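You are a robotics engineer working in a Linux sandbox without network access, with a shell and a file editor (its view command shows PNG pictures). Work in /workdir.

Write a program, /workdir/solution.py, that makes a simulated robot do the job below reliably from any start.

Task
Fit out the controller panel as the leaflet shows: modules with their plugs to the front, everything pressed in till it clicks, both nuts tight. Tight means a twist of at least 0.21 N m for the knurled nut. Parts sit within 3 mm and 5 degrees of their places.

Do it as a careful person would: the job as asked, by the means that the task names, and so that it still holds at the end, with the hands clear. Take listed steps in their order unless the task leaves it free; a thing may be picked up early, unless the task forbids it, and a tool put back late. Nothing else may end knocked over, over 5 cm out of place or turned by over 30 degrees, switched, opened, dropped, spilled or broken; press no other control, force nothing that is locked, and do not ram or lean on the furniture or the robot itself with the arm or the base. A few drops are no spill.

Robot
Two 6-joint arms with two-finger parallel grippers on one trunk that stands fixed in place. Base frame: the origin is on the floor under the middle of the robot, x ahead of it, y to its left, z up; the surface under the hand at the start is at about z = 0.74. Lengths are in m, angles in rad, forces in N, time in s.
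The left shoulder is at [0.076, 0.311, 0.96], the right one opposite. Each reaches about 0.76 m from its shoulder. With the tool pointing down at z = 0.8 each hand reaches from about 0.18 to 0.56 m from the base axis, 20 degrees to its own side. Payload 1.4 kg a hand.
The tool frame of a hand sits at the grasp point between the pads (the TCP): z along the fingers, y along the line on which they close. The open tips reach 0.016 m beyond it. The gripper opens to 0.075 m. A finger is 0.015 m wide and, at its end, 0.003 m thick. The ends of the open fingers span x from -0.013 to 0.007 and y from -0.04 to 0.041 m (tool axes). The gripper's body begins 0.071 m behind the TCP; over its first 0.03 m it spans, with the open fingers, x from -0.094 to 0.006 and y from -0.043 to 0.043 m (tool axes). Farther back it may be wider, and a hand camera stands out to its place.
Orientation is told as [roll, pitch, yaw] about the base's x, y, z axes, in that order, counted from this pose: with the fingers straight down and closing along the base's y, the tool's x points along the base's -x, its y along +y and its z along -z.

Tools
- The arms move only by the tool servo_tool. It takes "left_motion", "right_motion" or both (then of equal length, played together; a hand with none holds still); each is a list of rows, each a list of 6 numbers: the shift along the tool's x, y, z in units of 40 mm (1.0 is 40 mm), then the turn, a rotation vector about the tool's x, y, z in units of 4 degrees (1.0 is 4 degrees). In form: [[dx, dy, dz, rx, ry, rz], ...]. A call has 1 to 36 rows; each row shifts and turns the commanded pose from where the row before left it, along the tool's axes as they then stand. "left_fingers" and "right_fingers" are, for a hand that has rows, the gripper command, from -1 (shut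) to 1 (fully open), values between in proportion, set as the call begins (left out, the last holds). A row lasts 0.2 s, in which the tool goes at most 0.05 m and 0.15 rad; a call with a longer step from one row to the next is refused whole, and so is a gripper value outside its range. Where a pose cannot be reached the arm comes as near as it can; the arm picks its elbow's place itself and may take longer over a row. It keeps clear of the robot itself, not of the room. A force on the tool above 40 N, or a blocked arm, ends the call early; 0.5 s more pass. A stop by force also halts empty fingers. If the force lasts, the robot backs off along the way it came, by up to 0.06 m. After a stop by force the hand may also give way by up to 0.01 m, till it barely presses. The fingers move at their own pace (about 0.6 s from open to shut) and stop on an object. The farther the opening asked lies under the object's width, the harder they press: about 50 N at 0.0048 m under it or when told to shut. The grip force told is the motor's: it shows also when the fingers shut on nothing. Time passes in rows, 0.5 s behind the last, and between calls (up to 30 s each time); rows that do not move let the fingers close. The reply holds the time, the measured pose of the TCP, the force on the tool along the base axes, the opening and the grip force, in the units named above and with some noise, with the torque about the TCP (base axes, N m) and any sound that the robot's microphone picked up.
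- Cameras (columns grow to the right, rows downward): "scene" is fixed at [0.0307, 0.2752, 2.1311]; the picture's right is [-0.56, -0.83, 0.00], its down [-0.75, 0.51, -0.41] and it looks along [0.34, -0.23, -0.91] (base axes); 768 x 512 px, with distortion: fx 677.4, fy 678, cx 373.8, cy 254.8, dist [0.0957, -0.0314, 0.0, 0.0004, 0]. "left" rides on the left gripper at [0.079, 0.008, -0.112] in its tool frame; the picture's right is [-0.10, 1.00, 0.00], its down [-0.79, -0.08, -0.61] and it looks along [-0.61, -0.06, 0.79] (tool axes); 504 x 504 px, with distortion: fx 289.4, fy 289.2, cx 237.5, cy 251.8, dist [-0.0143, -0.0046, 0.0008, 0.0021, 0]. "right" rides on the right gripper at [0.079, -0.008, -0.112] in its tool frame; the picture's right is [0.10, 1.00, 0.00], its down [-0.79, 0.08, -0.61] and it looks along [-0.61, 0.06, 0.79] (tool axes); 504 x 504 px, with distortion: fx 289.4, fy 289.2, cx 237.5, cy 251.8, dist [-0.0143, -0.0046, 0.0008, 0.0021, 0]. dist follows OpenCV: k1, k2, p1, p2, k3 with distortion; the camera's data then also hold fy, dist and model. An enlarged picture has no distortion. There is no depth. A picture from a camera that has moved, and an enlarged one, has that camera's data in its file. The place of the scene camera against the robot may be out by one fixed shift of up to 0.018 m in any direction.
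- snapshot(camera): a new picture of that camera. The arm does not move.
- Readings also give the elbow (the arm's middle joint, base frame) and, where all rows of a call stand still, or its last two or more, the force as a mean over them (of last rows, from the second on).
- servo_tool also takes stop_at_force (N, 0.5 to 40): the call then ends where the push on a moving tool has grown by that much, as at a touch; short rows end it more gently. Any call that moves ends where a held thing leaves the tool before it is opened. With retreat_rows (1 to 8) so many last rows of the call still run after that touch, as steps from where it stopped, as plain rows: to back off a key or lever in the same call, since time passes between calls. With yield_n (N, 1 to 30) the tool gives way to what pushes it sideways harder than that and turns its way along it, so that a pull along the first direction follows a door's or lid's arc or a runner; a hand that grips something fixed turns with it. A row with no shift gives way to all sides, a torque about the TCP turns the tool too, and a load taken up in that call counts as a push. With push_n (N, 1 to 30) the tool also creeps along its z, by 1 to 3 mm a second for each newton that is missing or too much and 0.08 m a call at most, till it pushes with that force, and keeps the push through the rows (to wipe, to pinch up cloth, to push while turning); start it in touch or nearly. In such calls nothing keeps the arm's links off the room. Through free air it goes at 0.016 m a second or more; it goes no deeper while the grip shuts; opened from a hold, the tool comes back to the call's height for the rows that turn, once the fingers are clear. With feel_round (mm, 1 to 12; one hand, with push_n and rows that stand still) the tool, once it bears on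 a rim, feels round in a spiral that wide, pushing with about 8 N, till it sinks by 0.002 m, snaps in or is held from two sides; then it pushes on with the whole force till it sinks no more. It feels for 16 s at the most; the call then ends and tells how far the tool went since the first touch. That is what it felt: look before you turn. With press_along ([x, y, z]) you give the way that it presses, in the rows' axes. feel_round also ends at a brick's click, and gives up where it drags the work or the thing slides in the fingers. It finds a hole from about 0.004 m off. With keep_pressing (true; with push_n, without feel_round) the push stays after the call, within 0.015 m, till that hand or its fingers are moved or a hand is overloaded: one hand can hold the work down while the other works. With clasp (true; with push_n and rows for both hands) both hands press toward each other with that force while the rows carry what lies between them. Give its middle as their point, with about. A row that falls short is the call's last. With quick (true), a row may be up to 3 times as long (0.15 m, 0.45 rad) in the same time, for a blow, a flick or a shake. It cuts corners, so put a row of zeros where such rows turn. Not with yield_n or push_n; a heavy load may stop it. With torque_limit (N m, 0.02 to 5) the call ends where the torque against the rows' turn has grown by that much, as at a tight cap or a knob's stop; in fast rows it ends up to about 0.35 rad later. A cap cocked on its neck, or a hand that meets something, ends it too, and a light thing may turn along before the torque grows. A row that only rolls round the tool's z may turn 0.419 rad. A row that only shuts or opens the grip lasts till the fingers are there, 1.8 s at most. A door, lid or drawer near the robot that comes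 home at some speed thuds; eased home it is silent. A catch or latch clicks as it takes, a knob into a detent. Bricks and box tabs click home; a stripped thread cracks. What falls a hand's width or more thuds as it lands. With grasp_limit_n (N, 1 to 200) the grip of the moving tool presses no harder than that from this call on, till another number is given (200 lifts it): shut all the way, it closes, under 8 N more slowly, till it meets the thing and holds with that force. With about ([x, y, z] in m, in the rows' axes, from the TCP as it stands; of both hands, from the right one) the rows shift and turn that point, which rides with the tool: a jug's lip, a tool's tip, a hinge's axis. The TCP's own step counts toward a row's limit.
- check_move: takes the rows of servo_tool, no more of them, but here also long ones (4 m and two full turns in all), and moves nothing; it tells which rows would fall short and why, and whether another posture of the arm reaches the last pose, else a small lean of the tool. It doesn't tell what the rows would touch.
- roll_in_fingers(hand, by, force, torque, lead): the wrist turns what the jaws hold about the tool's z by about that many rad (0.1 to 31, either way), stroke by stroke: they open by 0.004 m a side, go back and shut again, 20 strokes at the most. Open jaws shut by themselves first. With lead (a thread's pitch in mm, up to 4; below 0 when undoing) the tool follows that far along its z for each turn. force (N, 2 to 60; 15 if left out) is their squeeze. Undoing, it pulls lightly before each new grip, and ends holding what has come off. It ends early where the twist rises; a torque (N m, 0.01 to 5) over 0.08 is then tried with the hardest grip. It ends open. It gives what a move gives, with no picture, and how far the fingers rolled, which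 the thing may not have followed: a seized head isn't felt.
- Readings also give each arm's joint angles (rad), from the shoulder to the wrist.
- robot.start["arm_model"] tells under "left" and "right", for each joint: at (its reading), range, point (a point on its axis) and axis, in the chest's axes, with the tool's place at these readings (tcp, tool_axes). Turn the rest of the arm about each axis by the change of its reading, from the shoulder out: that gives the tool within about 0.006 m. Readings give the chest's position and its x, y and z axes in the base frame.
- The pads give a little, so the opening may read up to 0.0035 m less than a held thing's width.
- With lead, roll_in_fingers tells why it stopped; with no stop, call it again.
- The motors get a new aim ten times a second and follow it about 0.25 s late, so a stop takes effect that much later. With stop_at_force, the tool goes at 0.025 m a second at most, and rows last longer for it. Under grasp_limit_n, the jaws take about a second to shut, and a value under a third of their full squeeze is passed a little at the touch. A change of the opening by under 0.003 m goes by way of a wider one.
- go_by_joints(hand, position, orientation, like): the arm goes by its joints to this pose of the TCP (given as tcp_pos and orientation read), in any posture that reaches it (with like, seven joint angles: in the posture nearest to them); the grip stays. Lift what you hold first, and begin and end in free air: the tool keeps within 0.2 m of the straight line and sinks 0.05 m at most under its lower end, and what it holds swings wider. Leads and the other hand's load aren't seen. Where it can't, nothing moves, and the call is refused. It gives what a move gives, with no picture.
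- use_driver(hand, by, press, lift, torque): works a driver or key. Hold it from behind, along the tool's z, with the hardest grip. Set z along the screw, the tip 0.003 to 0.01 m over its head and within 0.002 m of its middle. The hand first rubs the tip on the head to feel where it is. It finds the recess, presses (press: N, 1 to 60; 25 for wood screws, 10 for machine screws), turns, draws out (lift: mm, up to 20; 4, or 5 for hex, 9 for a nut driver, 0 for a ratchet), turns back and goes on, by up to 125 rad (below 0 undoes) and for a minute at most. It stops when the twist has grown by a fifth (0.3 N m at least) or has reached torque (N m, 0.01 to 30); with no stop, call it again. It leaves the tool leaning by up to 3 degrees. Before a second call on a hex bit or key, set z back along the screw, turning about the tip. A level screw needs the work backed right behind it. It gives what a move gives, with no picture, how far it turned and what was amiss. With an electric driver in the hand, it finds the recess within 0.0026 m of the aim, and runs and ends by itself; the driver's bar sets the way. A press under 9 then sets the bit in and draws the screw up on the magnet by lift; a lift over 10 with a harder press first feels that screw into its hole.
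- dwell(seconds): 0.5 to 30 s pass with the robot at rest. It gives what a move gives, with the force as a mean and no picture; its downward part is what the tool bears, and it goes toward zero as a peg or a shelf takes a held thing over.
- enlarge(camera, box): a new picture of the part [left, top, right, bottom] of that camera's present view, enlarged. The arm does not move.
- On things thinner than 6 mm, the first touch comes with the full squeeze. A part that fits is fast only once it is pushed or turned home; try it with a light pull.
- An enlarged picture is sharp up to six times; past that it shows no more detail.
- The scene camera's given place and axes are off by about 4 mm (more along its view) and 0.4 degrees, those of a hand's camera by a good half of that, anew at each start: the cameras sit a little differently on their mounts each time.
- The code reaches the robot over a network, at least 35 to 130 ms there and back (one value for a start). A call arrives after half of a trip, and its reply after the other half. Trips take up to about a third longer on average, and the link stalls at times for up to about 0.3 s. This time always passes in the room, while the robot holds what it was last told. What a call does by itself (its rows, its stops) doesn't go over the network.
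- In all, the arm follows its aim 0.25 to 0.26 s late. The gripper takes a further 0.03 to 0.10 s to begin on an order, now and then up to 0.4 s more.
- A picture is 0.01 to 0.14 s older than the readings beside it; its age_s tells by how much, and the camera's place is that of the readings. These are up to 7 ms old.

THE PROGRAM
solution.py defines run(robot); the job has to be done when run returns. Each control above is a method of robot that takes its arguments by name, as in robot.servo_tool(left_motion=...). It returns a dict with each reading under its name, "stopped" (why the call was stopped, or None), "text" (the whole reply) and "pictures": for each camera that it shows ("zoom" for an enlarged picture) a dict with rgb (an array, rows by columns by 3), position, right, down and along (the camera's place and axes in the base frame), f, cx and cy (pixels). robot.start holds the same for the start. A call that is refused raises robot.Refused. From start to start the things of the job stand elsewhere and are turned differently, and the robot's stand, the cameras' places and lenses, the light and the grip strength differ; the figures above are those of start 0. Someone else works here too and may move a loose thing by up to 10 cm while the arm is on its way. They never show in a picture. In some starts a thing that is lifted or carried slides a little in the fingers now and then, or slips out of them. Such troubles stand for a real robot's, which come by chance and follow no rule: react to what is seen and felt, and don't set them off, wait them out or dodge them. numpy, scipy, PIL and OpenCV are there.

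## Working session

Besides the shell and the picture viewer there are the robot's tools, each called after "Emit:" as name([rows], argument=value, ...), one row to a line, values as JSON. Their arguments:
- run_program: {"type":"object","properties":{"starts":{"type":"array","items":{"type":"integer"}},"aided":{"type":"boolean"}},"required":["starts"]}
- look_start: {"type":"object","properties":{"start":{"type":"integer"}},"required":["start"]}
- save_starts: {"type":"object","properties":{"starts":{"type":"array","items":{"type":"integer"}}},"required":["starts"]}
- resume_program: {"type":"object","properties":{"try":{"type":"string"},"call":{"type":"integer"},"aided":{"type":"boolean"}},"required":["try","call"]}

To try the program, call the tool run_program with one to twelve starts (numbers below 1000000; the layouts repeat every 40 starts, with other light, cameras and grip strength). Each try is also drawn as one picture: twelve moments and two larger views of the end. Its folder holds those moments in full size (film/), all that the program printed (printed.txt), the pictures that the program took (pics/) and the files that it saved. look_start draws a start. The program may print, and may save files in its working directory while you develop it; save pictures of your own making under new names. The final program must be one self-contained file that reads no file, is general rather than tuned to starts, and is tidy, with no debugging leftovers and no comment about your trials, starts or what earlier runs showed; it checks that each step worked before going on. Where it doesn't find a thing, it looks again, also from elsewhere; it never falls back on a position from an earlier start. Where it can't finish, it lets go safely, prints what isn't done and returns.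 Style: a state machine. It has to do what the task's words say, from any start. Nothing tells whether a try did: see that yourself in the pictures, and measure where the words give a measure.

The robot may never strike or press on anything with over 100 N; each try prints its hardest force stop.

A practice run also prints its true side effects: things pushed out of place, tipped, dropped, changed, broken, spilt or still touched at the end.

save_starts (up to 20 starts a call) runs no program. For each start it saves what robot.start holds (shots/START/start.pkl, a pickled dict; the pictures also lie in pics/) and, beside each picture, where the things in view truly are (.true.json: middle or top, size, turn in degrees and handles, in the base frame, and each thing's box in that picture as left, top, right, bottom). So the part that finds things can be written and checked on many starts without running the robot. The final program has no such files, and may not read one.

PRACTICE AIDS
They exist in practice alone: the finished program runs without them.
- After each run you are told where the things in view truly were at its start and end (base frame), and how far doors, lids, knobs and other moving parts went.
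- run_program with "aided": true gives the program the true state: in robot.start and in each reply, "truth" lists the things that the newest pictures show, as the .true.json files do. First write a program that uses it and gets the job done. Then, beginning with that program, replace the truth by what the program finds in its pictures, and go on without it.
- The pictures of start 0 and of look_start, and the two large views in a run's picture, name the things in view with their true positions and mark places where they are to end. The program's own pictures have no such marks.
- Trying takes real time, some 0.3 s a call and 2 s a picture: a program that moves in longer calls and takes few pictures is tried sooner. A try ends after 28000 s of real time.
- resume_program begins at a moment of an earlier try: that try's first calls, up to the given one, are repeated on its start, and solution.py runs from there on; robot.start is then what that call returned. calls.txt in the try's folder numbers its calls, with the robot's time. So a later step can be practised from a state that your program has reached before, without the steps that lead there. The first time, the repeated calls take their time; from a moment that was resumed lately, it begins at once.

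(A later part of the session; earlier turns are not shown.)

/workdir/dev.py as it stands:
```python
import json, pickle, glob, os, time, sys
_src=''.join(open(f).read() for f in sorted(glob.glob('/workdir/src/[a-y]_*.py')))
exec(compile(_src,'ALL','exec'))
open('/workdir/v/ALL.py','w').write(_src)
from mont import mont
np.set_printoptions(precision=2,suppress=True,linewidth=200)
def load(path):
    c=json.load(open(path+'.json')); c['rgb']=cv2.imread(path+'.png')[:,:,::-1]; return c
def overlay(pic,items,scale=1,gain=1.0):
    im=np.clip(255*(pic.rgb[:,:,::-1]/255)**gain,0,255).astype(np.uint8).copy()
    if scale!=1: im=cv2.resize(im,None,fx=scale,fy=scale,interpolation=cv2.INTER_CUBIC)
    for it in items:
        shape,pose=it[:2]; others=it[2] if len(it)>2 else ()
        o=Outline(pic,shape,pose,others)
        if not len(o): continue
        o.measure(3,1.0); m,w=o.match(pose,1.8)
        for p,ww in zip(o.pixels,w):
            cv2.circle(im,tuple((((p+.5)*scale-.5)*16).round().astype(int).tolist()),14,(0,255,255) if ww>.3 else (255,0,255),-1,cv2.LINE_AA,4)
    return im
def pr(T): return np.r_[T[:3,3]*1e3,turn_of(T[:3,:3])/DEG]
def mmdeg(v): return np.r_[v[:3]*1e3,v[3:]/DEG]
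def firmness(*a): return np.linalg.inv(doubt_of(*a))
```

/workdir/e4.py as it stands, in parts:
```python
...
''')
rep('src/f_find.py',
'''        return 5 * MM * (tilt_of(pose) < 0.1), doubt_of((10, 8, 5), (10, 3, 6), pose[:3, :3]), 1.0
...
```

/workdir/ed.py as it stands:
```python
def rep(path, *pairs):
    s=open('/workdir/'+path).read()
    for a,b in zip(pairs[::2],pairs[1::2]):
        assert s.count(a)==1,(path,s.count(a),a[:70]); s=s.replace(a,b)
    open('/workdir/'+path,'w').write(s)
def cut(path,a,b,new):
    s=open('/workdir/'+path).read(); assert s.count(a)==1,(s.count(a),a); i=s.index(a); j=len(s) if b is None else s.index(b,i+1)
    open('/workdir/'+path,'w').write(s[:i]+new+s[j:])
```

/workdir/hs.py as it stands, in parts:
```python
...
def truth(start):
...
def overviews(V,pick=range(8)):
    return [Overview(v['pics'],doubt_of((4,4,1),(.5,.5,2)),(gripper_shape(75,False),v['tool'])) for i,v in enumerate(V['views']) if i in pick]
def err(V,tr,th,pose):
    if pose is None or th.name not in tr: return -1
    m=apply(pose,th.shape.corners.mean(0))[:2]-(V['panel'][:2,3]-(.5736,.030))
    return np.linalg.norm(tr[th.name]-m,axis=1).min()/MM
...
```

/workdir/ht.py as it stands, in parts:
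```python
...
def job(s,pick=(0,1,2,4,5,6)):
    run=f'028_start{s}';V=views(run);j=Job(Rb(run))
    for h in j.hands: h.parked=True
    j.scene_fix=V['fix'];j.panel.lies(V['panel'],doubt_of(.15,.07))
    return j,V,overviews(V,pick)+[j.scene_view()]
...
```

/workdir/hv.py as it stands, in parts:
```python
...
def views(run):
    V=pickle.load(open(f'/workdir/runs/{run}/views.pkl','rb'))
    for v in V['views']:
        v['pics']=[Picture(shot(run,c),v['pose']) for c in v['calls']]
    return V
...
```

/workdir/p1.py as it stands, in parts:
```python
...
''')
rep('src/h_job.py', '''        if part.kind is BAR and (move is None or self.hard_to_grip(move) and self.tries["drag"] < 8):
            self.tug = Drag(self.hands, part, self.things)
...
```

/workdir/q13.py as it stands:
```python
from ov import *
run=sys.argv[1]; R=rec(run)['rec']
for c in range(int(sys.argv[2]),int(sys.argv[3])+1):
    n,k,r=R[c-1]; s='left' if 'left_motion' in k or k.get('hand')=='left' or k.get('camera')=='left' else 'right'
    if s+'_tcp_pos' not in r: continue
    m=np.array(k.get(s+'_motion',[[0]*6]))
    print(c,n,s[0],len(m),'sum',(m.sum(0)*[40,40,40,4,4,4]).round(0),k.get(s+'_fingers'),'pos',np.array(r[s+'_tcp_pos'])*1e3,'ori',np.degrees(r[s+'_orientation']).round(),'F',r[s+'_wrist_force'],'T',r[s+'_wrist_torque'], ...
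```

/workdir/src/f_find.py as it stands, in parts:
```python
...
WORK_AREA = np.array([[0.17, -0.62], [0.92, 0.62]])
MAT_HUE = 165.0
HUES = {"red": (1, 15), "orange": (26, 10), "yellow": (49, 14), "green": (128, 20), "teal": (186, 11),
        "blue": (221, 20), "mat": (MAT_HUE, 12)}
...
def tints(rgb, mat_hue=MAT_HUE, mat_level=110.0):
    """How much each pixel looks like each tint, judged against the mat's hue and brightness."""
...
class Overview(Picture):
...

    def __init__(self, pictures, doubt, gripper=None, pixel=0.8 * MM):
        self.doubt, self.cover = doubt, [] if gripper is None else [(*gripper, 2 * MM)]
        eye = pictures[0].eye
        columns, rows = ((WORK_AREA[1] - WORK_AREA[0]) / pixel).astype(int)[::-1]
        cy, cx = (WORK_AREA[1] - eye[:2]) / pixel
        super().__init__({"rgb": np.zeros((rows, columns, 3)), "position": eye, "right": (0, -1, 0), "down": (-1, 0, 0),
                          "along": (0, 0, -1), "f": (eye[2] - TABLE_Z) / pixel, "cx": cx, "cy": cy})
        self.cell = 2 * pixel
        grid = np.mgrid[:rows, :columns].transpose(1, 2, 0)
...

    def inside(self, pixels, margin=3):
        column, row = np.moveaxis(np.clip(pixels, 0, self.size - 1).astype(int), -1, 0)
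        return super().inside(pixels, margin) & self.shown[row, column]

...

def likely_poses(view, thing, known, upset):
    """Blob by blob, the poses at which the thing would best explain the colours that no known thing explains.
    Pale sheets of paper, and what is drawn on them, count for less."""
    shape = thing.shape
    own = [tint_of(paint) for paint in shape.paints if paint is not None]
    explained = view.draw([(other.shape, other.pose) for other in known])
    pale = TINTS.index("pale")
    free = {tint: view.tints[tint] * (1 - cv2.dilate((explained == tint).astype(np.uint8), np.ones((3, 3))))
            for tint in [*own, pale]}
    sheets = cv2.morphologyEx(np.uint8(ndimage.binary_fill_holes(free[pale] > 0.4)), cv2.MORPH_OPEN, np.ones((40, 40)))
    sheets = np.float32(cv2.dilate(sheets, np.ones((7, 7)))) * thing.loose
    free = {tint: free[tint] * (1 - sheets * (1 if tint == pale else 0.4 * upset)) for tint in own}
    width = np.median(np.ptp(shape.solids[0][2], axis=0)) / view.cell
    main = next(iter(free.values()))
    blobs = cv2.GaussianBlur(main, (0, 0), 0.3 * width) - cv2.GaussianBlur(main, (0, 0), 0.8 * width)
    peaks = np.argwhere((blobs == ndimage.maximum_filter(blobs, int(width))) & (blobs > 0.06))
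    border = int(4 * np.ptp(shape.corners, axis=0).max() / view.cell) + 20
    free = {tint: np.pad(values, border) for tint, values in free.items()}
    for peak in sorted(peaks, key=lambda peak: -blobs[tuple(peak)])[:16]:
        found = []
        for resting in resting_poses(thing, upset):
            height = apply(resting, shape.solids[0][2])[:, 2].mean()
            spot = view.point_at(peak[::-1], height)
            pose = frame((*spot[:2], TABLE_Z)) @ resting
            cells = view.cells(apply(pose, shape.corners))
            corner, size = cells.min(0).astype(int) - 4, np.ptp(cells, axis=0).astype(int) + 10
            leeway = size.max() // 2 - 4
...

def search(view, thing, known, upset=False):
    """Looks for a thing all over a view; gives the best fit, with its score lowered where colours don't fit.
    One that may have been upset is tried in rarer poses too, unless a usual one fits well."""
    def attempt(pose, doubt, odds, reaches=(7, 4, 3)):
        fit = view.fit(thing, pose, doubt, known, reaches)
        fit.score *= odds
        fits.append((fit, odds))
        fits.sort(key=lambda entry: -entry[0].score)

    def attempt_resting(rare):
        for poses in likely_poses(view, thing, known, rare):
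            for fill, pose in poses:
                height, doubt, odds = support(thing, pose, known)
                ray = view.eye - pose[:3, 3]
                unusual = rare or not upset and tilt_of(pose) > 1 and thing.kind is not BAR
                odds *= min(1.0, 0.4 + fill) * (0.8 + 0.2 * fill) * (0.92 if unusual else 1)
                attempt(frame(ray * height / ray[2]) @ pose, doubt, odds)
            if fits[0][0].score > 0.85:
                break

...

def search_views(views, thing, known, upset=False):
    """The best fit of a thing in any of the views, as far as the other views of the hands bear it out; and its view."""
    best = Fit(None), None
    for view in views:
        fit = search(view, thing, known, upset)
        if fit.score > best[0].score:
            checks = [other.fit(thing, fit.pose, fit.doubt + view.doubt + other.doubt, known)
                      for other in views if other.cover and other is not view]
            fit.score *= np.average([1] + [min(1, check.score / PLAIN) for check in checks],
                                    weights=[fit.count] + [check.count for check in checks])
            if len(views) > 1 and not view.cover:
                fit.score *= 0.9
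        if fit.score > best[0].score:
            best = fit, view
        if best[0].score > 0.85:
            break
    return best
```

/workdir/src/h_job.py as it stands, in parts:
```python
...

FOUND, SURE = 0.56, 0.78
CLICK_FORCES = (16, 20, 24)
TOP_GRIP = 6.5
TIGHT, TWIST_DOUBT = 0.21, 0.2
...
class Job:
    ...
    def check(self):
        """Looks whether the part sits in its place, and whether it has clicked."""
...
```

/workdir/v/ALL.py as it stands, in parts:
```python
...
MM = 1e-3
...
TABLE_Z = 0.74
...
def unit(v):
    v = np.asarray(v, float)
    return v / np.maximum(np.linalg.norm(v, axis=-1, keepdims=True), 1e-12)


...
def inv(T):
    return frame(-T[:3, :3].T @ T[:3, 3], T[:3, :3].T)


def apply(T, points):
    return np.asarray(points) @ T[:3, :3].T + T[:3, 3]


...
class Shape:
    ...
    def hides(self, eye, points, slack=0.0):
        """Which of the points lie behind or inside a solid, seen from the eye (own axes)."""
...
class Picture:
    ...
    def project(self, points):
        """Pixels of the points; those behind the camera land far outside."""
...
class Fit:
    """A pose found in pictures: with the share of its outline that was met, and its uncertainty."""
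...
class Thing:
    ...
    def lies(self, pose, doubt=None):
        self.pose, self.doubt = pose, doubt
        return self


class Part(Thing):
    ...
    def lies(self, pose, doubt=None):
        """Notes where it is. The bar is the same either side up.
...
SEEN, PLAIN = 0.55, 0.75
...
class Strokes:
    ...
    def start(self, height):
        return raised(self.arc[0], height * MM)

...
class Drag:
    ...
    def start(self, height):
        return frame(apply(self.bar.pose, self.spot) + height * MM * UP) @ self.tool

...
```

```bash
cd /workdir && cat > e.py <<'E'
from ed import *
cut('src/f_find.py','    def __init__(self, pictures, doubt, gripper=None','    def inside(self, pixels','''    def __init__(self, pictures, doubt, gripper=None, pixel=0.8 * MM, step=8):
        self.doubt, self.cover = doubt, [] if gripper is None else [(*gripper, 2 * MM)]
        self.cell = 2 * pixel
        eye = pictures[0].eye
        points, shown = self.grid(pictures[0], step * pixel)
        self.shown = cv2.resize(np.float32(shown), None, fx=step, fy=step) > 0.9
        cy, cx = (points[0, 0, :2] - eye[:2]) / pixel + (step - 1) / 2
        super().__init__({"rgb": np.zeros(self.shown.shape + (3,), np.float32), "position": eye, "right": (0, -1, 0),
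                          "down": (-1, 0, 0), "along": (0, 0, -1), "f": (eye[2] - TABLE_Z) / pixel, "cx": cx, "cy": cy})
        for picture in pictures:
            pixels = cv2.resize(np.float32(picture.project(points)), None, fx=step, fy=step)
            inside = picture.inside(pixels, 1) & self.shown
            colours = cv2.remap(picture.rgb, pixels, None, cv2.INTER_LINEAR)[inside]
            gain = 1 if picture is pictures[0] else (self.rgb[inside].sum() + 1) / (colours.sum() + 1)
            self.rgb[inside] = colours * gain
        self.rgb = np.uint8(self.rgb.clip(0, 255).round())
        small = np.float32(cv2.resize(self.rgb, None, fx=0.5, fy=0.5, interpolation=cv2.INTER_AREA))
        hue, vivid, value = np.moveaxis(cv2.cvtColor(small, cv2.COLOR_RGB2HSV), -1, 0)
        mat = (vivid > 0.4) & (np.abs(hue - MAT_HUE) < 22) & (value > 20)
        if not mat.any():
            mat = ~mat
        near = cv2.GaussianBlur(np.dstack([value * mat, mat]).astype(np.float32), (0, 0), 30)
        self.level = (near[..., 0] + 0.02 * (np.median(value[mat]) + 1)) / (near[..., 1] + 0.02)
        self.tints = np.float16(tints(small, np.median(hue[mat]), self.level) * self.shown[::2, ::2])

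    def grid(self, picture, spacing):
        """A grid of points over the part of the work area that a picture shows, and which of them it shows."""
        x, y = np.meshgrid(*(np.arange(high, low, -spacing) for low, high in WORK_AREA.T), indexing="ij")
        points = np.dstack([x, y, np.full(x.shape, TABLE_Z)])
        shown = picture.inside(picture.project(points), 1)
        for shape, pose, slack in self.cover:
            back, sight = inv(pose), unit(picture.eye - points)
            hidden = shape.hides(apply(back, picture.eye), apply(back, points.reshape(-1, 3)), slack)
            shown &= ~hidden.reshape(x.shape) & (sight[..., 2] > 0.44)
        box = ndimage.find_objects(np.uint8(shown))[0] if shown.any() else np.s_[:]
        return points[box], shown[box]

''')
rep('src/f_find.py',
'''    free = {tint: view.tints[tint] * (1 - cv2.dilate((explained == tint).astype(np.uint8), np.ones((3, 3))))
''','''    free = {tint: view.tints[tint] * (1 - cv2.dilate(np.float32(explained == tint), np.ones((3, 3))))
''',
'def likely_poses(view, thing, known, upset):','def likely_poses(view, thing, known, upset, most):',
'key=lambda peak: -blobs[tuple(peak)])[:16]:','key=lambda peak: -blobs[tuple(peak)])[:most]:',
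'def search(view, thing, known, upset=False):','def search(view, thing, known, upset=False, blobs=16):',
'likely_poses(view, thing, known, rare):','likely_poses(view, thing, known, rare, blobs):')
cut('src/f_find.py','def search_views(',None,'') if False else None
s=open('src/f_find.py').read();s=s[:s.index('def search_views(')]+'''def borne_out(fit, view, views, thing, known):
    """How far (0 to 1) a fit in one of the views holds in the other views of the hands. Theirs count for more."""
    checks = [other.fit(thing, fit.pose, fit.doubt + view.doubt + other.doubt, known)
              for other in views if other.cover and other is not view]
    shares = [1.0] + [min(1.0, check.score / PLAIN) for check in checks]
    return np.average(shares, weights=[fit.count] + [check.count for check in checks]) * (1 if view.cover else 0.9)


def search_views(views, thing, known, upset=False):
    """The best fit of a thing in any of the views, and its view. The plainest blobs of colour are tried first."""
    best = Fit(None), None
    for blobs, enough in ((3, SURE if thing.loose else FOUND), (16, 0)):
        for view in views:
            if best[0].score < 0.88:
                fit = search(view, thing, known, upset and blobs > 3, blobs)
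                if fit.score > best[0].score:
                    fit.score *= borne_out(fit, view, views, thing, known)
                best = max(best, (fit, view), key=lambda entry: entry[0].score)
        if best[0].score > enough:
            break
    return best
'''
s=s.replace('MAT_HUE = 165.0\n','FOUND, SURE = 0.56, 0.78\nMAT_HUE = 165.0\n')
open('src/f_find.py','w').write(s)
rep('src/h_job.py','FOUND, SURE = 0.56, 0.78\n','')
E
python e.py; cat > e5.py <<'E'
from ht import *
import resource,tracemalloc
V=views('028_start162');print('pics',resource.getrusage(0).ru_maxrss//1024)
tracemalloc.start();t=time.time();O=overviews(V,(0,));print(time.time()-t,[x>>20 for x in tracemalloc.get_traced_memory()],resource.getrusage(0).ru_maxrss//1024)
t=time.time();j,V,O=job(162);print(time.time()-t,[x>>20 for x in tracemalloc.get_traced_memory()],resource.getrusage(0).ru_maxrss//1024,[o.size for o in O])
E
python e5.py; (python ht.py 177 56 173 174 89 43 > v/o1.txt 2>&1 &) ; python ht.py 172 99 161 162 88 164 > v/o2.txt 2>&1; sleep 12; cat v/o1.txt v/o2.txt
```

```text
pics 153
0.43909168243408203 [9, 49] 212
3.112851858139038 [130, 240] 403 [array([1256,  840]), array([1096,  616]), array([960, 432]), array([1232,  840]), array([1088,  616]), array([944, 432]), array([1496,  944])]
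177 66s 26 pr88v4 fr92v0 r70v2 gm90v3L1.55 wm76v5L2.26 ym89v4 bm82v5 rm93v4 gp74v3L1.29 wp99v3L2.08 yp92v4 bp88v4 rp97v3 or97v0 tr96v0 tr97v0 or96v0 yf92v0 gf97v0 rf96v0 tb93v2 bn87v0[ 0.54 -0.38] bn87v1[ 0.57 -0.31]
56 57s 25 pr91v3 BAD(13) fr96v0 BAD(11) r51v2 gm85v4 BAD(10)L1.49 wm88v5 BAD(13)L1.86 ym95v4 BAD(16) bm89v4 BAD(13) rm78v4 BAD(12) gp77v3 BAD(14)L1.31 wp99v3 BAD(11)L2.09 yp93v3 BAD(16) bp91v3 BAD(13) rp96v3 BAD(10) or94v0 BAD(10) tr96v0 BAD(16) tr96v0 BAD(11) or96v1 BAD(15) yf96v0 BAD(10) gf97v0 BAD(12) rf90v0 BAD(9) tb84v3 BAD(15) bn88v1[ 0.69 -0.37] bn85v0[ 0.43 -0.29]
173 34s 24 pr95v3 fr92v1 r57v0 gm90v3L1.54 wm88v4L2.05 ym92v3 bm91v4 rm80v4 gp84v4L1.49 wp100v3L2.05 yp92v3 bp95v3 rp97v3 or96v0 tr96v0 tr93v0 or96v0 yf92v1 gf99v0 rf95v0 tb89v3 BAD(5) bn87v0[ 0.57 -0.36] bn87v2[ 0.62 -0.29]
174 36s 25 pr88v3 fr90v0 r59v2 gm91v3L1.39 wm89v4L1.79 ym89v4 bm87v5 rm87v5 gp83v4L1.33 wp100v3L1.98 yp93v3 bp88v3 rp94v3 or95v0 tr96v0 tr95v0 or97v0 yf90v0 gf98v0 rf89v0 tb80v3 BAD(6) bn89v1[ 0.56 -0.35] bn78v2[ 0.74 -0.28]
172 31s 24 pr90v3 fr92v1 r57v2 gm95v3L1.45 wm88v4L1.87 ym90v4 bm81v4 rm84v5 gp86v6L1.30 wp98v3L2.01 yp94v3 bp90v3 rp98v3 or95v0 tr94v0 tr96v0 or97v0 yf92v1 gf97v0 rf91v0 tb80v2 bn87v1[ 0.57 -0.36] bn89v1[ 0.56 -0.3 ]
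99 48s 25 pr90v3 fr97v0 r71v2 gm84v3L1.54 wm94v5L1.87 ym79v4 bm88v5 rm94v4 gp77v3L1.26 wp100v3L2.03 yp94v3 bp90v3 rp97v3 or95v0 tr95v0 tr93v0 or97v0 yf97v0 gf97v0 rf95v1 tb92v2 bn86v1[ 0.6 -0.4] bn86v1[ 0.54 -0.38]
161 34s 24 pr92v3 fr96v0 r53v2 gm89v3L1.46 wm89v5L1.96 ym93v4 bm89v5 rm83v5 gp84v4L1.44 wp98v3L1.88 yp94v3 bp92v3 rp98v3 or96v0 tr92v0 tr95v0 or91v0 yf96v0 gf97v0 rf91v1 tb92v2 bn88v2[ 0.68 -0.39] bn85v1[ 0.57 -0.37]
162 25s 24 pr95v3 fr97v0 r67v2 gm90v3L1.59 wm82v4L1.87 ym94v3 bm92v5 rm93v4 gp88v4L1.50 wp99v3L1.95 yp94v3 bp95v3 rp96v3 or95v0 tr96v0 tr96v0 or95v0 yf97v0 gf97v0 rf91v0 tb96v2 bn88v1[ 0.64 -0.4 ] bn86v0[ 0.43 -0.32]
88 35s 24 pr96v4 fr97v0 r64v6 gm90v3L1.44 wm90v4L1.82 ym91v5 bm87v4 rm81v4 gp85v4L1.36 wp100v3L2.01 yp94v3 bp96v4 rp96v3 or93v0 tr92v0 tr92v0 or93v0 yf97v0 gf97v0 rf94v1 tb85v6 BAD(5) bn88v2[ 0.63 -0.32] bn86v0[ 0.45 -0.24]
164 33s 25 pr96v3 fr92v0 r77v6 gm89v3L1.59 wm85v5L2.02 ym89v3 bm91v4 rm91v4 gp87v4L1.48 wp98v3L2.10 yp93v3 bp96v3 rp97v3 or95v0 tr96v0 tr96v0 or97v0 yf92v0 gf97v0 rf93v0 tb90v2 bn88v2[ 0.64 -0.33] bn88v1[ 0.57 -0.35]
```

```bash
cd /workdir && cat > e5.py <<'E'
from ht import *
for s in (174,88,172):
    j,V,O=job(s);tr=truth(s);bar=j.parts[17];rest=j.fixtures[2]
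    for known in ([j.panel],[j.panel,rest]):
        if len(known)>1: rest.lies(search_views(O,rest,[j.panel,bar])[0].pose)
        row=[]
        for v in O[:4]+O[6:]:
            for b in (3,16):
                f=search(v,bar,known,False,b);row.append('-' if f.pose is None else f'{f.score:.2f}x{borne_out(f,v,O,bar,known):.2f}e{err(V,tr,bar,f.pose):.0f}z{f.pose[2,3]*1e3-740:.0f}')
                if v is O[1]: bar.pose=f.pose
            row.append('|')
        print(s,*row)
E
python e5.py
```

```text
174 0.23x0.48e415z11 0.91x0.99e6z4 | 0.16x0.32e476z5 0.97x1.00e2z8 | 0.41x0.61e337z6 0.98x1.00e1z9 | 0.49x0.76e52z6 0.79x1.00e6z5 | 0.47x0.42e651z5 0.97x0.89e8z5 |
174 0.23x0.48e415z11 0.91x0.99e6z4 | 0.15x0.30e485z-0 0.97x1.00e2z8 | 0.33x0.61e337z6 0.97x1.00e1z10 | 0.49x0.71e44z6 0.80x1.00e6z5 | 0.38x0.42e651z5 0.97x0.89e7z5 |
88 0.36x0.61e321z6 0.80x0.97e3z7 | 0.19x0.37e445z11 0.94x0.98e2z7 | 0.25x0.32e393z6 0.95x1.00e1z8 | 0.23x0.51e503z4 0.53x0.89e26z5 | 0.40x0.65e57z5 0.95x0.89e5z5 |
88 0.29x0.61e321z6 0.81x0.97e3z7 | 0.19x0.37e445z11 0.94x0.98e2z7 | 0.25x0.46e411z11 0.95x1.00e1z8 | 0.23x0.52e502z-0 0.55x0.89e26z5 | 0.39x0.63e59z5 0.95x0.89e5z5 |
172 0.77x1.00e2z5 0.77x1.00e2z5 | 0.60x0.88e22z6 0.86x1.00e2z6 | 0.82x0.97e3z7 0.82x0.97e3z7 | 0.34x0.71e40z6 0.37x0.65e73z5 | 0.74x0.82e4z6 0.81x0.88e6z5 |
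172 0.76x1.00e2z5 0.77x1.00e2z5 | 0.60x0.88e22z6 0.86x1.00e2z6 | 0.82x0.97e3z7 0.82x0.97e3z7 | 0.34x0.69e40z6 0.39x0.71e66z10 | 0.74x0.82e4z6 0.81x0.88e6z5 |
```

```bash
cd /workdir && cat > e.py <<'E'
from ed import *
cut('src/f_find.py','    for blobs, enough in ((3, SURE','    return best\n','''    for blobs in (16,) if thing.name.endswith("bar") else (3, 16):
        for view in views:
            if best[0].score < 0.88:
                fit = search(view, thing, known, upset and blobs > 3, blobs)
                if fit.score > best[0].score:
                    fit.score *= borne_out(fit, view, views, thing, known)
                best = max(best, (fit, view), key=lambda entry: entry[0].score)
        if best[0].score > SURE:
            break
''')
E
python e.py; tail -18 src/f_find.py; (python ht.py 173 174 > v/o1.txt 2>&1 &) ; python ht.py 88 172 > v/o2.txt 2>&1; sleep 5; cat v/o1.txt v/o2.txt; grep -n "==\|TROUBLE" runs/029_start89/log.txt | grep -B6 -A40 "held up" | cut -c1-150 | head -70
```

```text
              for other in views if other.cover and other is not view]
    shares = [1.0] + [min(1.0, check.score / PLAIN) for check in checks]
    return np.average(shares, weights=[fit.count] + [check.count for check in checks]) * (1 if view.cover else 0.9)


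def search_views(views, thing, known, upset=False):
    """The best fit of a thing in any of the views, and its view. The plainest blobs of colour are tried first."""
    best = Fit(None), None
    for blobs in (16,) if thing.name.endswith("bar") else (3, 16):
        for view in views:
            if best[0].score < 0.88:
                fit = search(view, thing, known, upset and blobs > 3, blobs)
                if fit.score > best[0].score:
                    fit.score *= borne_out(fit, view, views, thing, known)
                best = max(best, (fit, view), key=lambda entry: entry[0].score)
        if best[0].score > SURE:
            break
    return best
173 45s 24 pr95v3 fr92v1 r57v0 gm90v3L1.54 wm88v4L2.05 ym92v3 bm91v4 rm80v4 gp84v4L1.49 wp100v3L2.05 yp92v3 bp95v3 rp97v3 or96v0 tr96v0 tr93v0 or96v0 yf92v1 gf99v0 rf95v0 tb96v1 bn87v0[ 0.57 -0.36] bn87v2[ 0.62 -0.29]
174 53s 25 pr88v3 fr90v0 r66v6 gm91v3L1.39 wm89v4L1.79 ym89v4 bm87v5 rm87v5 gp83v4L1.33 wp100v3L1.98 yp93v3 bp88v3 rp94v3 or95v0 tr96v0 tr95v0 or97v0 yf90v0 gf98v0 rf89v0 tb90v0 BAD(6) bn89v1[ 0.56 -0.35] bn78v2[ 0.74 -0.28]
88 51s 24 pr96v4 fr97v0 r64v6 gm90v3L1.44 wm90v4L1.82 ym91v5 bm87v4 rm81v4 gp85v4L1.36 wp100v3L2.01 yp94v3 bp96v4 rp96v3 or93v0 tr92v0 tr92v0 or93v0 yf97v0 gf97v0 rf94v1 tb92v1 bn88v2[ 0.63 -0.32] bn86v0[ 0.45 -0.24]
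172 68s 24 pr90v3 fr92v1 r61v2 gm95v3L1.45 wm88v4L1.87 ym90v4 bm81v4 rm84v5 gp86v6L1.30 wp98v3L2.01 yp94v3 bp90v3 rp98v3 or95v0 tr94v0 tr96v0 or97v0 yf92v1 gf97v0 rf91v0 tb86v1 bn87v1[ 0.57 -0.36] bn89v1[ 0.56 -0.3 ]
781:[523 767s] == choose red fuse
782:[523 767s] == inspect red fuse
822:[543 795s] == choose red fuse
823:[543 795s] == plan tin bar
825:[543 795s] == approach tin bar
827:[546 801s] == pick tin bar
829:[551 808s]     TROUBLE the arm was held up
830:[551 808s] == recover tin bar
832:[553 811s]     TROUBLE stopped in row 7 (right hand): the force on the tool passed its limit at 40 N (the readings are from after the stop); the c
833:[553 811s] == recover tin bar
835:[555 814s]     TROUBLE stopped in row 9 (right hand): the force on the tool passed its limit at 50 N (the readings are from after the stop); the c
836:[555 814s] == recover tin bar
838:[557 817s]     TROUBLE stopped in row 9 (right hand): the force on the tool passed its limit at 48 N (the readings are from after the stop); the c
839:[557 817s] == recover tin bar
841:[559 820s]     TROUBLE stopped in row 9 (right hand): the force on the tool passed its limit at 48 N (the readings are from after the stop); the c
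842:[559 820s] == recover tin bar
844:[561 822s]     TROUBLE stopped in row 7 (right hand): the force on the tool passed its limit at 40 N (the readings are from after the stop); the c
845:[561 822s] == recover tin bar
847:[563 826s]     TROUBLE stopped in row 10 (right hand): the force on the tool passed its limit at 48 N (the readings are from after the stop); the 
848:[563 826s] == recover tin bar
850:[565 829s]     TROUBLE stopped in row 9 (right hand): the force on the tool passed its limit at 49 N (the readings are from after the stop); the c
851:[565 829s] == recover tin bar
853:[567 832s]     TROUBLE stopped in row 8 (right hand): the force on the tool passed its limit at 40 N (the readings are from after the stop); the c
854:[567 832s] == recover tin bar
856:[569 835s]     TROUBLE stopped in row 10 (right hand): the force on the tool passed its limit at 48 N (the readings are from after the stop); the 
857:[569 835s] == recover tin bar
858:[572 839s] == carry tin bar
860:[572 839s] == hover tin bar
867:[575 844s] == back_off tin bar
868:[577 848s] == hover tin bar
875:[580 851s] == carry tin bar
877:[580 851s] == set_down tin bar
879:[588 868s] == look_around tin bar
883:[592 872s] == choose tin bar
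884:[592 872s] == plan tin bar
886:[592 872s] == approach tin bar
888:[596 889s] == pick tin bar
892:[603 896s] == carry tin bar
894:[603 896s] == hover tin bar
899:[607 902s] == land tin bar
904:[609 905s] == adjust tin bar
905:[609 905s] == land tin bar
910:[611 908s] == push tin bar
916:[613 911s] == let_go tin bar
917:[616 915s] == check tin bar
923:[617 915s] == fitted tin bar
925:[617 915s] == choose tin bar
```

```bash
cd /workdir && sed -n 823,832p runs/029_start89/log.txt | cut -c1-230; python q13.py 029_start89 546 558 | cut -c1-200; grep -n "Blocked\|held up" src/*.py; python ov.py 029_start89 c546 c548 c573 n3 s1
```

```text
[543 795s] == plan tin bar
[543 795s]     tin bar right lean 50 from 56 to 90 tip [ 3.  0. -5.] skew 30 seat dz 8 cost 5.0
[543 795s] == approach tin bar
[546 801s]    fit#324 tin bar 0.95/159 d [ 1.2 -1.5 -0.3  0.6  0.5  0.6] prior [5.2 5.6 3.6 1.  1.2 2.1] post [0.7 0.5 0.4 0.2 0.5 0.3] 0.0s
[546 801s] == pick tin bar
[548 803s]    fit#325 tin bar 0.92/193 d [ 0.4  0.4 -0.4 -0.   0.1  0.1] prior [3.2 3.9 1.6 0.6 0.8 0.7] post [0.6 0.5 0.3 0.1 0.3 0.3] 0.0s
[551 808s]     TROUBLE the arm was held up
[551 808s] == recover tin bar
[553 811s]    >> servo_tool stopped in row 7 (right hand): the force on the tool passed its limit at 40 N (the readings are from after the stop); the commanded pose is now the measured one stopped in row 7 (right hand): the force 
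[553 811s]     TROUBLE stopped in row 7 (right hand): the force on the tool passed its limit at 40 N (the readings are from after the stop); the commanded pose is now the measured one
547 servo_tool r 4 sum [ 9. -6.  9.  0. -1. -1.] None pos [ 661.7 -280.7  779.8] ori [ -2. -51.  60.] F [-10.7, 3.6, 1.5] T [-0.07, 0.02, -0.06] q [-0.12  1.24  0.    0.83  0.58  0.79 -0.94] None 
549 servo_tool r 5 sum [17.  6. 18.  0.  2.  0.] None pos [ 664.8 -278.4  762.5] ori [ -3. -51.  61.] F [-0.7, 0.0, 1.2] T [0.01, 0.0, 0.04] q [-0.11  1.27  0.    0.83  0.52  0.8  -0.93] None 
550 servo_tool r 4 sum [0. 0. 0. 0. 0. 0.] -1.0 pos [ 666.9 -280.1  761.2] ori [ -5. -51.  62.] F [-5.2, 0.6, 1.9] T [-0.03, 0.0, 0.13] q [-0.11  1.27  0.    0.83  0.51  0.82 -0.94] None 
551 servo_tool r 5 sum [-55. -11. -39.   2.  -1.  -2.] None pos [ 667.3 -281.1  765.2] ori [ -5. -50.  61.] F [9.0, 1.8, -14.6] T [0.76, 0.64, 0.45] q [-0.11  1.27  0.    0.82  0.54  0.84 -0.94] None 
552 servo_tool r 2 sum [44.  3. 30. -0.  2.  1.] None pos [ 667.3 -281.7  762.3] ori [ -5. -50.  61.] F [-1.3, 0.0, -2.5] T [0.4, 0.63, 0.44] q [-0.11  1.27  0.    0.82  0.53  0.84 -0.94] None 
553 servo_tool r 9 sum [-101.  -12.  -83.    2.   -2.   -2.] None pos [ 667.8 -282.5  762.8] ori [ -6. -48.  62.] F [-5.0, 0.2, 0.2] T [-0.03, -0.56, -0.28] q [-0.1   1.26  0.    0.84  0.52  0.87 -0.9
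554 servo_tool r 1 sum [ 2. -1.  1.  0.  0. -0.] None pos [ 667.4 -282.5  762.3] ori [ -6. -48.  62.] F [-4.0, 1.5, -1.0] T [-0.2, -0.57, -0.36] q [-0.1   1.26  0.    0.84  0.52  0.87 -0.94] None 
555 servo_tool r 9 sum [-101.  -14.  -87.    2.   -3.   -2.] None pos [ 668.  -282.   763.3] ori [ -8. -45.  61.] F [-2.9, 1.3, 1.9] T [-0.42, -0.65, -0.44] q [-0.08  1.25  0.    0.84  0.54  0.95 -0.9
556 servo_tool r 1 sum [ 2. -1.  1.  0.  0. -0.] None pos [ 667.8 -282.   763.3] ori [ -8. -45.  61.] F [3.4, 2.4, -0.9] T [-0.25, -0.34, -0.45] q [-0.08  1.25  0.    0.84  0.54  0.95 -0.93] None 
557 servo_tool r 9 sum [-97. -17. -94.   2.  -3.  -2.] None pos [ 667.9 -281.4  763.4] ori [ -9. -43.  61.] F [-3.4, 0.4, 1.3] T [-0.38, -0.69, -0.4] q [-0.07  1.24  0.    0.84  0.55  0.99 -0.93] None
558 servo_tool r 1 sum [ 1. -1.  1.  0.  0. -0.] None pos [ 667.5 -281.3  763.2] ori [ -8. -43.  61.] F [-2.8, 1.9, -1.7] T [-0.13, -0.2, -0.13] q [-0.07  1.24  0.    0.84  0.55  0.99 -0.93] None 
src/d_arm.py:15:class Blocked(Trouble):
src/d_arm.py:262:            raise Blocked("the arm was held up")
src/e_hand.py:167:            raise (Blocked if "blocked" in self.stop else Trouble)(self.stop)
src/e_hand.py:282:        with contextlib.suppress(Blocked):
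src/g_plan.py:375:        with contextlib.suppress(Blocked):
src/h_job.py:371:        with contextlib.suppress(Blocked):
```

View /workdir/v/a.png

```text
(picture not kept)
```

```bash
cd /workdir && sed -n 150,288p src/d_arm.py; sed -n 215,250p src/e_hand.py
```

```text
    def postures(self, goals, least_bend=0.0):
        """The joints' true angles with the tool at the goals."""
        return self.chain.inverse(frame(-self.errors[18:]) @ goals, least_bend)

    def solve(self, goals, sense=0.0):
        """The readings at which the tool would truly be at the goals, or as near as the joints allow."""
        true = self.postures(goals, max(0.05, 0.2 + self.offsets(self.q, 0.0)[2]))
        q = true - self.offsets(true - self.offsets(true, sense), sense)
        return np.clip(q, self.chain.low + 0.02, self.chain.high - 0.02)

    def slack(self, goals):
        """How easily the tool gets to the goals; below 0 where it doesn't, or where the wrist would meet the trunk."""
        wrists = (goals @ inv(self.chain.tool) @ np.r_[self.chain.centre, 1])[..., :2]
        return np.minimum(self.chain.slack(self.postures(goals)), 6 * (np.linalg.norm(wrists, axis=-1) - TRUNK_BERTH))

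    def sensitivity(self, point):
        """How the errors move what the hand carries at this point."""
        jacobian = self.chain.jacobian(self.q + self.offsets(self.q, self.sense), point - self.errors[18:])
        return np.hstack([jacobian, jacobian * self.sense, jacobian * self.chain.levers(self.q), np.eye(6, 3)])

    def doubt_at(self, point):
        slopes = self.sensitivity(point)
        return slopes @ self.doubt @ slopes.T

    def correct(self, thing, fit, point):
        """Shares the gap between where a thing was expected and where it was seen between arm and thing."""
        seen = inv(self.pose) @ fit.pose
        own = apply(inv(thing.pose), point)
        slopes = self.sensitivity(point)
        before = slopes @ self.doubt @ slopes.T + thing.doubt
        gain = self.doubt @ slopes.T @ np.linalg.inv(before)
        left = thing.doubt @ np.linalg.inv(before)
        miss = gap_at(thing.pose, fit.pose, point)
        thing.pose = nudged(thing.pose, left @ miss, point) if thing.loose else thing.pose
        for _ in range(3):
            now = self.pose @ seen
            self.errors -= gain @ np.r_[apply(now, own) - apply(thing.pose, own), gap(thing.pose, now)[3:]]
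        self.doubt = self.doubt - gain @ (before - fit.doubt) @ gain.T
        if thing.loose:
            thing.pose = self.pose @ seen
            thing.doubt = thing.doubt - left @ (before - fit.doubt) @ left.T

    def bend(self, q, force, point, torque=(0, 0, 0)):
        """How far the aim must lie beyond a posture for the tool to push with this force at a point."""
        return self.chain.jacobian(q, point).T @ np.r_[force, torque] / STIFFNESS

    def aims_for(self, postures):
        """Aims that lead the joints through the postures, each ahead by its joint's friction."""
        rest, width = self.lag.T
        lead = np.clip((self.aim - self.q - rest) / width, -1, 1)
        aims, last = [], self.q
        for q in postures:
            lead = np.clip(lead + (q - last) / 3e-3, -1, 1)
            aims.append(q + rest + width * lead)
            last = q
        return np.array(aims)

    def send(self, aims, opening=None, still=0, **options):
        """Plays the aims, one a row, in as few calls as may be."""
        aims = np.array(aims).reshape(-1, 6)
        aims[:, 2] = np.maximum(aims[:, 2], self.chain.straight + 0.14)
        rows, at = [], self.chain.pose(self.aim)
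        for goal in self.chain.pose(aims):
            step = gap(at, goal)
            pieces = 1 + int(max(np.linalg.norm(step[:3]) / 0.048, np.linalg.norm(step[3:]) / 0.145))
            for piece in [between(at, goal, (i + 1) / pieces) for i in range(pieces)]:
                local = inv(at) @ piece
                rows.append(np.r_[local[:3, 3] / 0.04, turn_of(local[:3, :3]) / (4 * DEG)].tolist())
                at = piece
        rows += [[0.0] * 6] * still
        if opening is not None:
            options[f"{self.side}_fingers"] = float(np.clip(2 * opening / FULL_OPENING - 1, -1, 1))
        before = self.q
        for first in range(0, len(rows), 36):
            self.take(self.robot.servo_tool(**{f"{self.side}_motion": rows[first:first + 36]}, **options))
            if self.stop:
                break
        self.aim = self.q.copy() if self.stop else aims[-1]
        self.adrift |= bool(self.stop)
        self.rows += len(rows)
        travel = np.abs(self.q - before).sum()
        self.doubt[:6, :6] += np.diag([1, 1, 1, 2, 2, 2]) ** 2 * (0.6e-3 ** 2 + 2e-3 ** 2 * travel)
        self.doubt[18:, 18:] += np.eye(3) * (0.1e-3 ** 2 + 0.6e-3 ** 2 * travel)
        self.lag_doubt[:, 0, 0] += 0.5e-3 ** 2 + 4e-3 ** 2 * travel

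    def glide(self, poses, speed=1.0, opening=None, still=0):
        """Moves through free air along the poses, easing in and out, and learns how the joints trail."""
        poses = [self.pose] + list(poses)
        fine = [self.pose]
        for a, b in zip(poses, poses[1:]):
            step = gap(a, b)
            pieces = 1 + int(max(np.linalg.norm(step[:3]) / 0.02, np.linalg.norm(step[3:]) / 0.1))
            fine += [between(a, b, (i + 1) / pieces) for i in range(pieces)]
        path = self.solve(np.array(fine), self.sense)
        heading = np.clip(self.sense + (path[-1] - path[max(-3, -len(path))]) / 2.5e-3, -1, 1)
        path += np.linspace(0, self.offsets(self.q, self.sense) - self.offsets(self.q, heading), len(path))
        steps = np.array([gap(a, b) for a, b in zip(fine, fine[1:])])
        effort = np.max([np.linalg.norm(steps[:, :3], axis=1) / 0.04, np.linalg.norm(steps[:, 3:], axis=1) / 0.12,
                         np.abs(np.diff(path, axis=0)).max(1) / 0.13], axis=0)
        marks = np.r_[0, np.cumsum(effort + 1e-9)]
        count = int(np.ceil(marks[-1] / speed + 2 * min(1.0, 4 * marks[-1]) + 0.5))
        pace = np.minimum(np.minimum(np.arange(count) + 0.7, count - 0.6 - np.arange(count)), 2.0)
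        at = np.cumsum(pace) / pace.sum() * marks[-1]
        postures = np.transpose([np.interp(at, marks, joint) for joint in path.T])
        tail = postures[-1] - np.vstack([self.q, postures])[max(-4, -count - 1)]
        self.send(self.aims_for(postures), opening, still)
        due = self.aim - self.lag[:, 0]
        behind = np.linalg.norm(gap(self.chain.pose(self.q), self.chain.pose(due)).reshape(2, 3), axis=1)
        if self.adrift:
            self.anchor()
        elif np.abs(due - self.q).max() > 0.07 and (behind > (15 * MM, 3.5 * DEG)).any():
            self.adrift = True
            raise Blocked("the arm was held up")
        else:
            self.learn_lag(tail)

    def anchor(self):
        """After a stop or many rows the robot's aim is a little off: sets it to a known one again."""
        pose = self.chain.pose(self.aim)
        orientation = Rotation.from_matrix(pose[:3, :3] @ TOOL_DOWN).as_euler("xyz")
        with contextlib.suppress(self.robot.Refused):
            self.take(self.robot.go_by_joints(hand=self.side, position=pose[:3, 3].tolist(),
                                              orientation=orientation.tolist(),
                                              like=np.insert(self.aim, 2, 0).tolist()))
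            self.adrift, self.rows = bool(self.stop), 0

    def fold_back(self):
        """Bends an overstretched elbow the right way again."""
        self.aim = self.q + (0, -0.45, 0.6, -0.15, 0, 0)
        self.anchor()

    def learn_lag(self, tail):
        for joint in np.flatnonzero(np.abs(tail) > 6e-3):
            row = np.array([1.0, np.sign(tail[joint])])
            doubt = self.lag_doubt[joint]
            gain = doubt @ row / (row @ doubt @ row + 2.5e-3 ** 2)
            self.lag[joint] += gain * np.clip(self.aim[joint] - self.q[joint] - row @ self.lag[joint], -0.02, 0.02)
            self.lag[joint, 1] = max(self.lag[joint, 1], 2e-3)
            self.lag_doubt[joint] = doubt - np.outer(gain, row @ doubt)
        self.travel(poses[np.argmax(np.minimum(self.slack(np.array(poses)), 0.15))], FULL_OPENING, still=3)
        return self.picture()

    def relax(self):
        """Takes the push off, so that nothing jumps when the fingers open."""
        rest = self.q + self.lag[:, 0]
        self.send([(self.aim + rest) / 2, rest])

    def release(self, margin, step=(0, 0, 0)):
        """Opens the fingers by so many mm, while the tool gives way by a step."""
        self.load = None
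        posture = self.q + np.linalg.solve(self.chain.jacobian(self.q, self.pose[:3, 3]), np.r_[step, 0, 0, 0])
        self.send(self.aims_for([posture]) if np.any(step) else self.aim, self.opening + margin, still=1)


class Descent:
    """A short way straight down onto a pose of the tool. It is run again and again in the same manner,
    so that the joints' friction errs alike each time and the miss that was seen can be taken out."""

    SPOTS = np.mgrid[-16:17, -16:17].transpose(1, 2, 0) * 0.25 * MM

    def __init__(self, hand, goal, point):
        self.hand, self.point = hand, point
        self.path = hand.solve(np.array([raised(goal, height * MM) for height in (14, 10, 6, 2, -2)]))
        self.jacobian = hand.chain.jacobian(self.path[-1], point)
        travel = self.path[-1] - self.path[0]
        leftward = self.jacobian[:2].T @ [np.sin(self.path[-1, 0]), np.cos(self.path[-1, 0])]
        way = np.sign(np.where(np.abs(travel) > 6e-3, travel, leftward + travel))
        rest, width = hand.lag.T
        self.lead = self.friction = rest + width * way
        self.swing = way * (2 * width + np.where(np.abs(travel) > 6e-3, 0, 8e-3))
        self.runs = 0
        # For each spot near the goal, the odds that the hole is truly there; and the spot to try next.
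        self.odds = np.exp(-(self.SPOTS ** 2 / (1.3 * MM, 0.9 * MM) / (2.6 * MM, 1.8 * MM)).sum(-1))
        self.spot = np.zeros(2)
```

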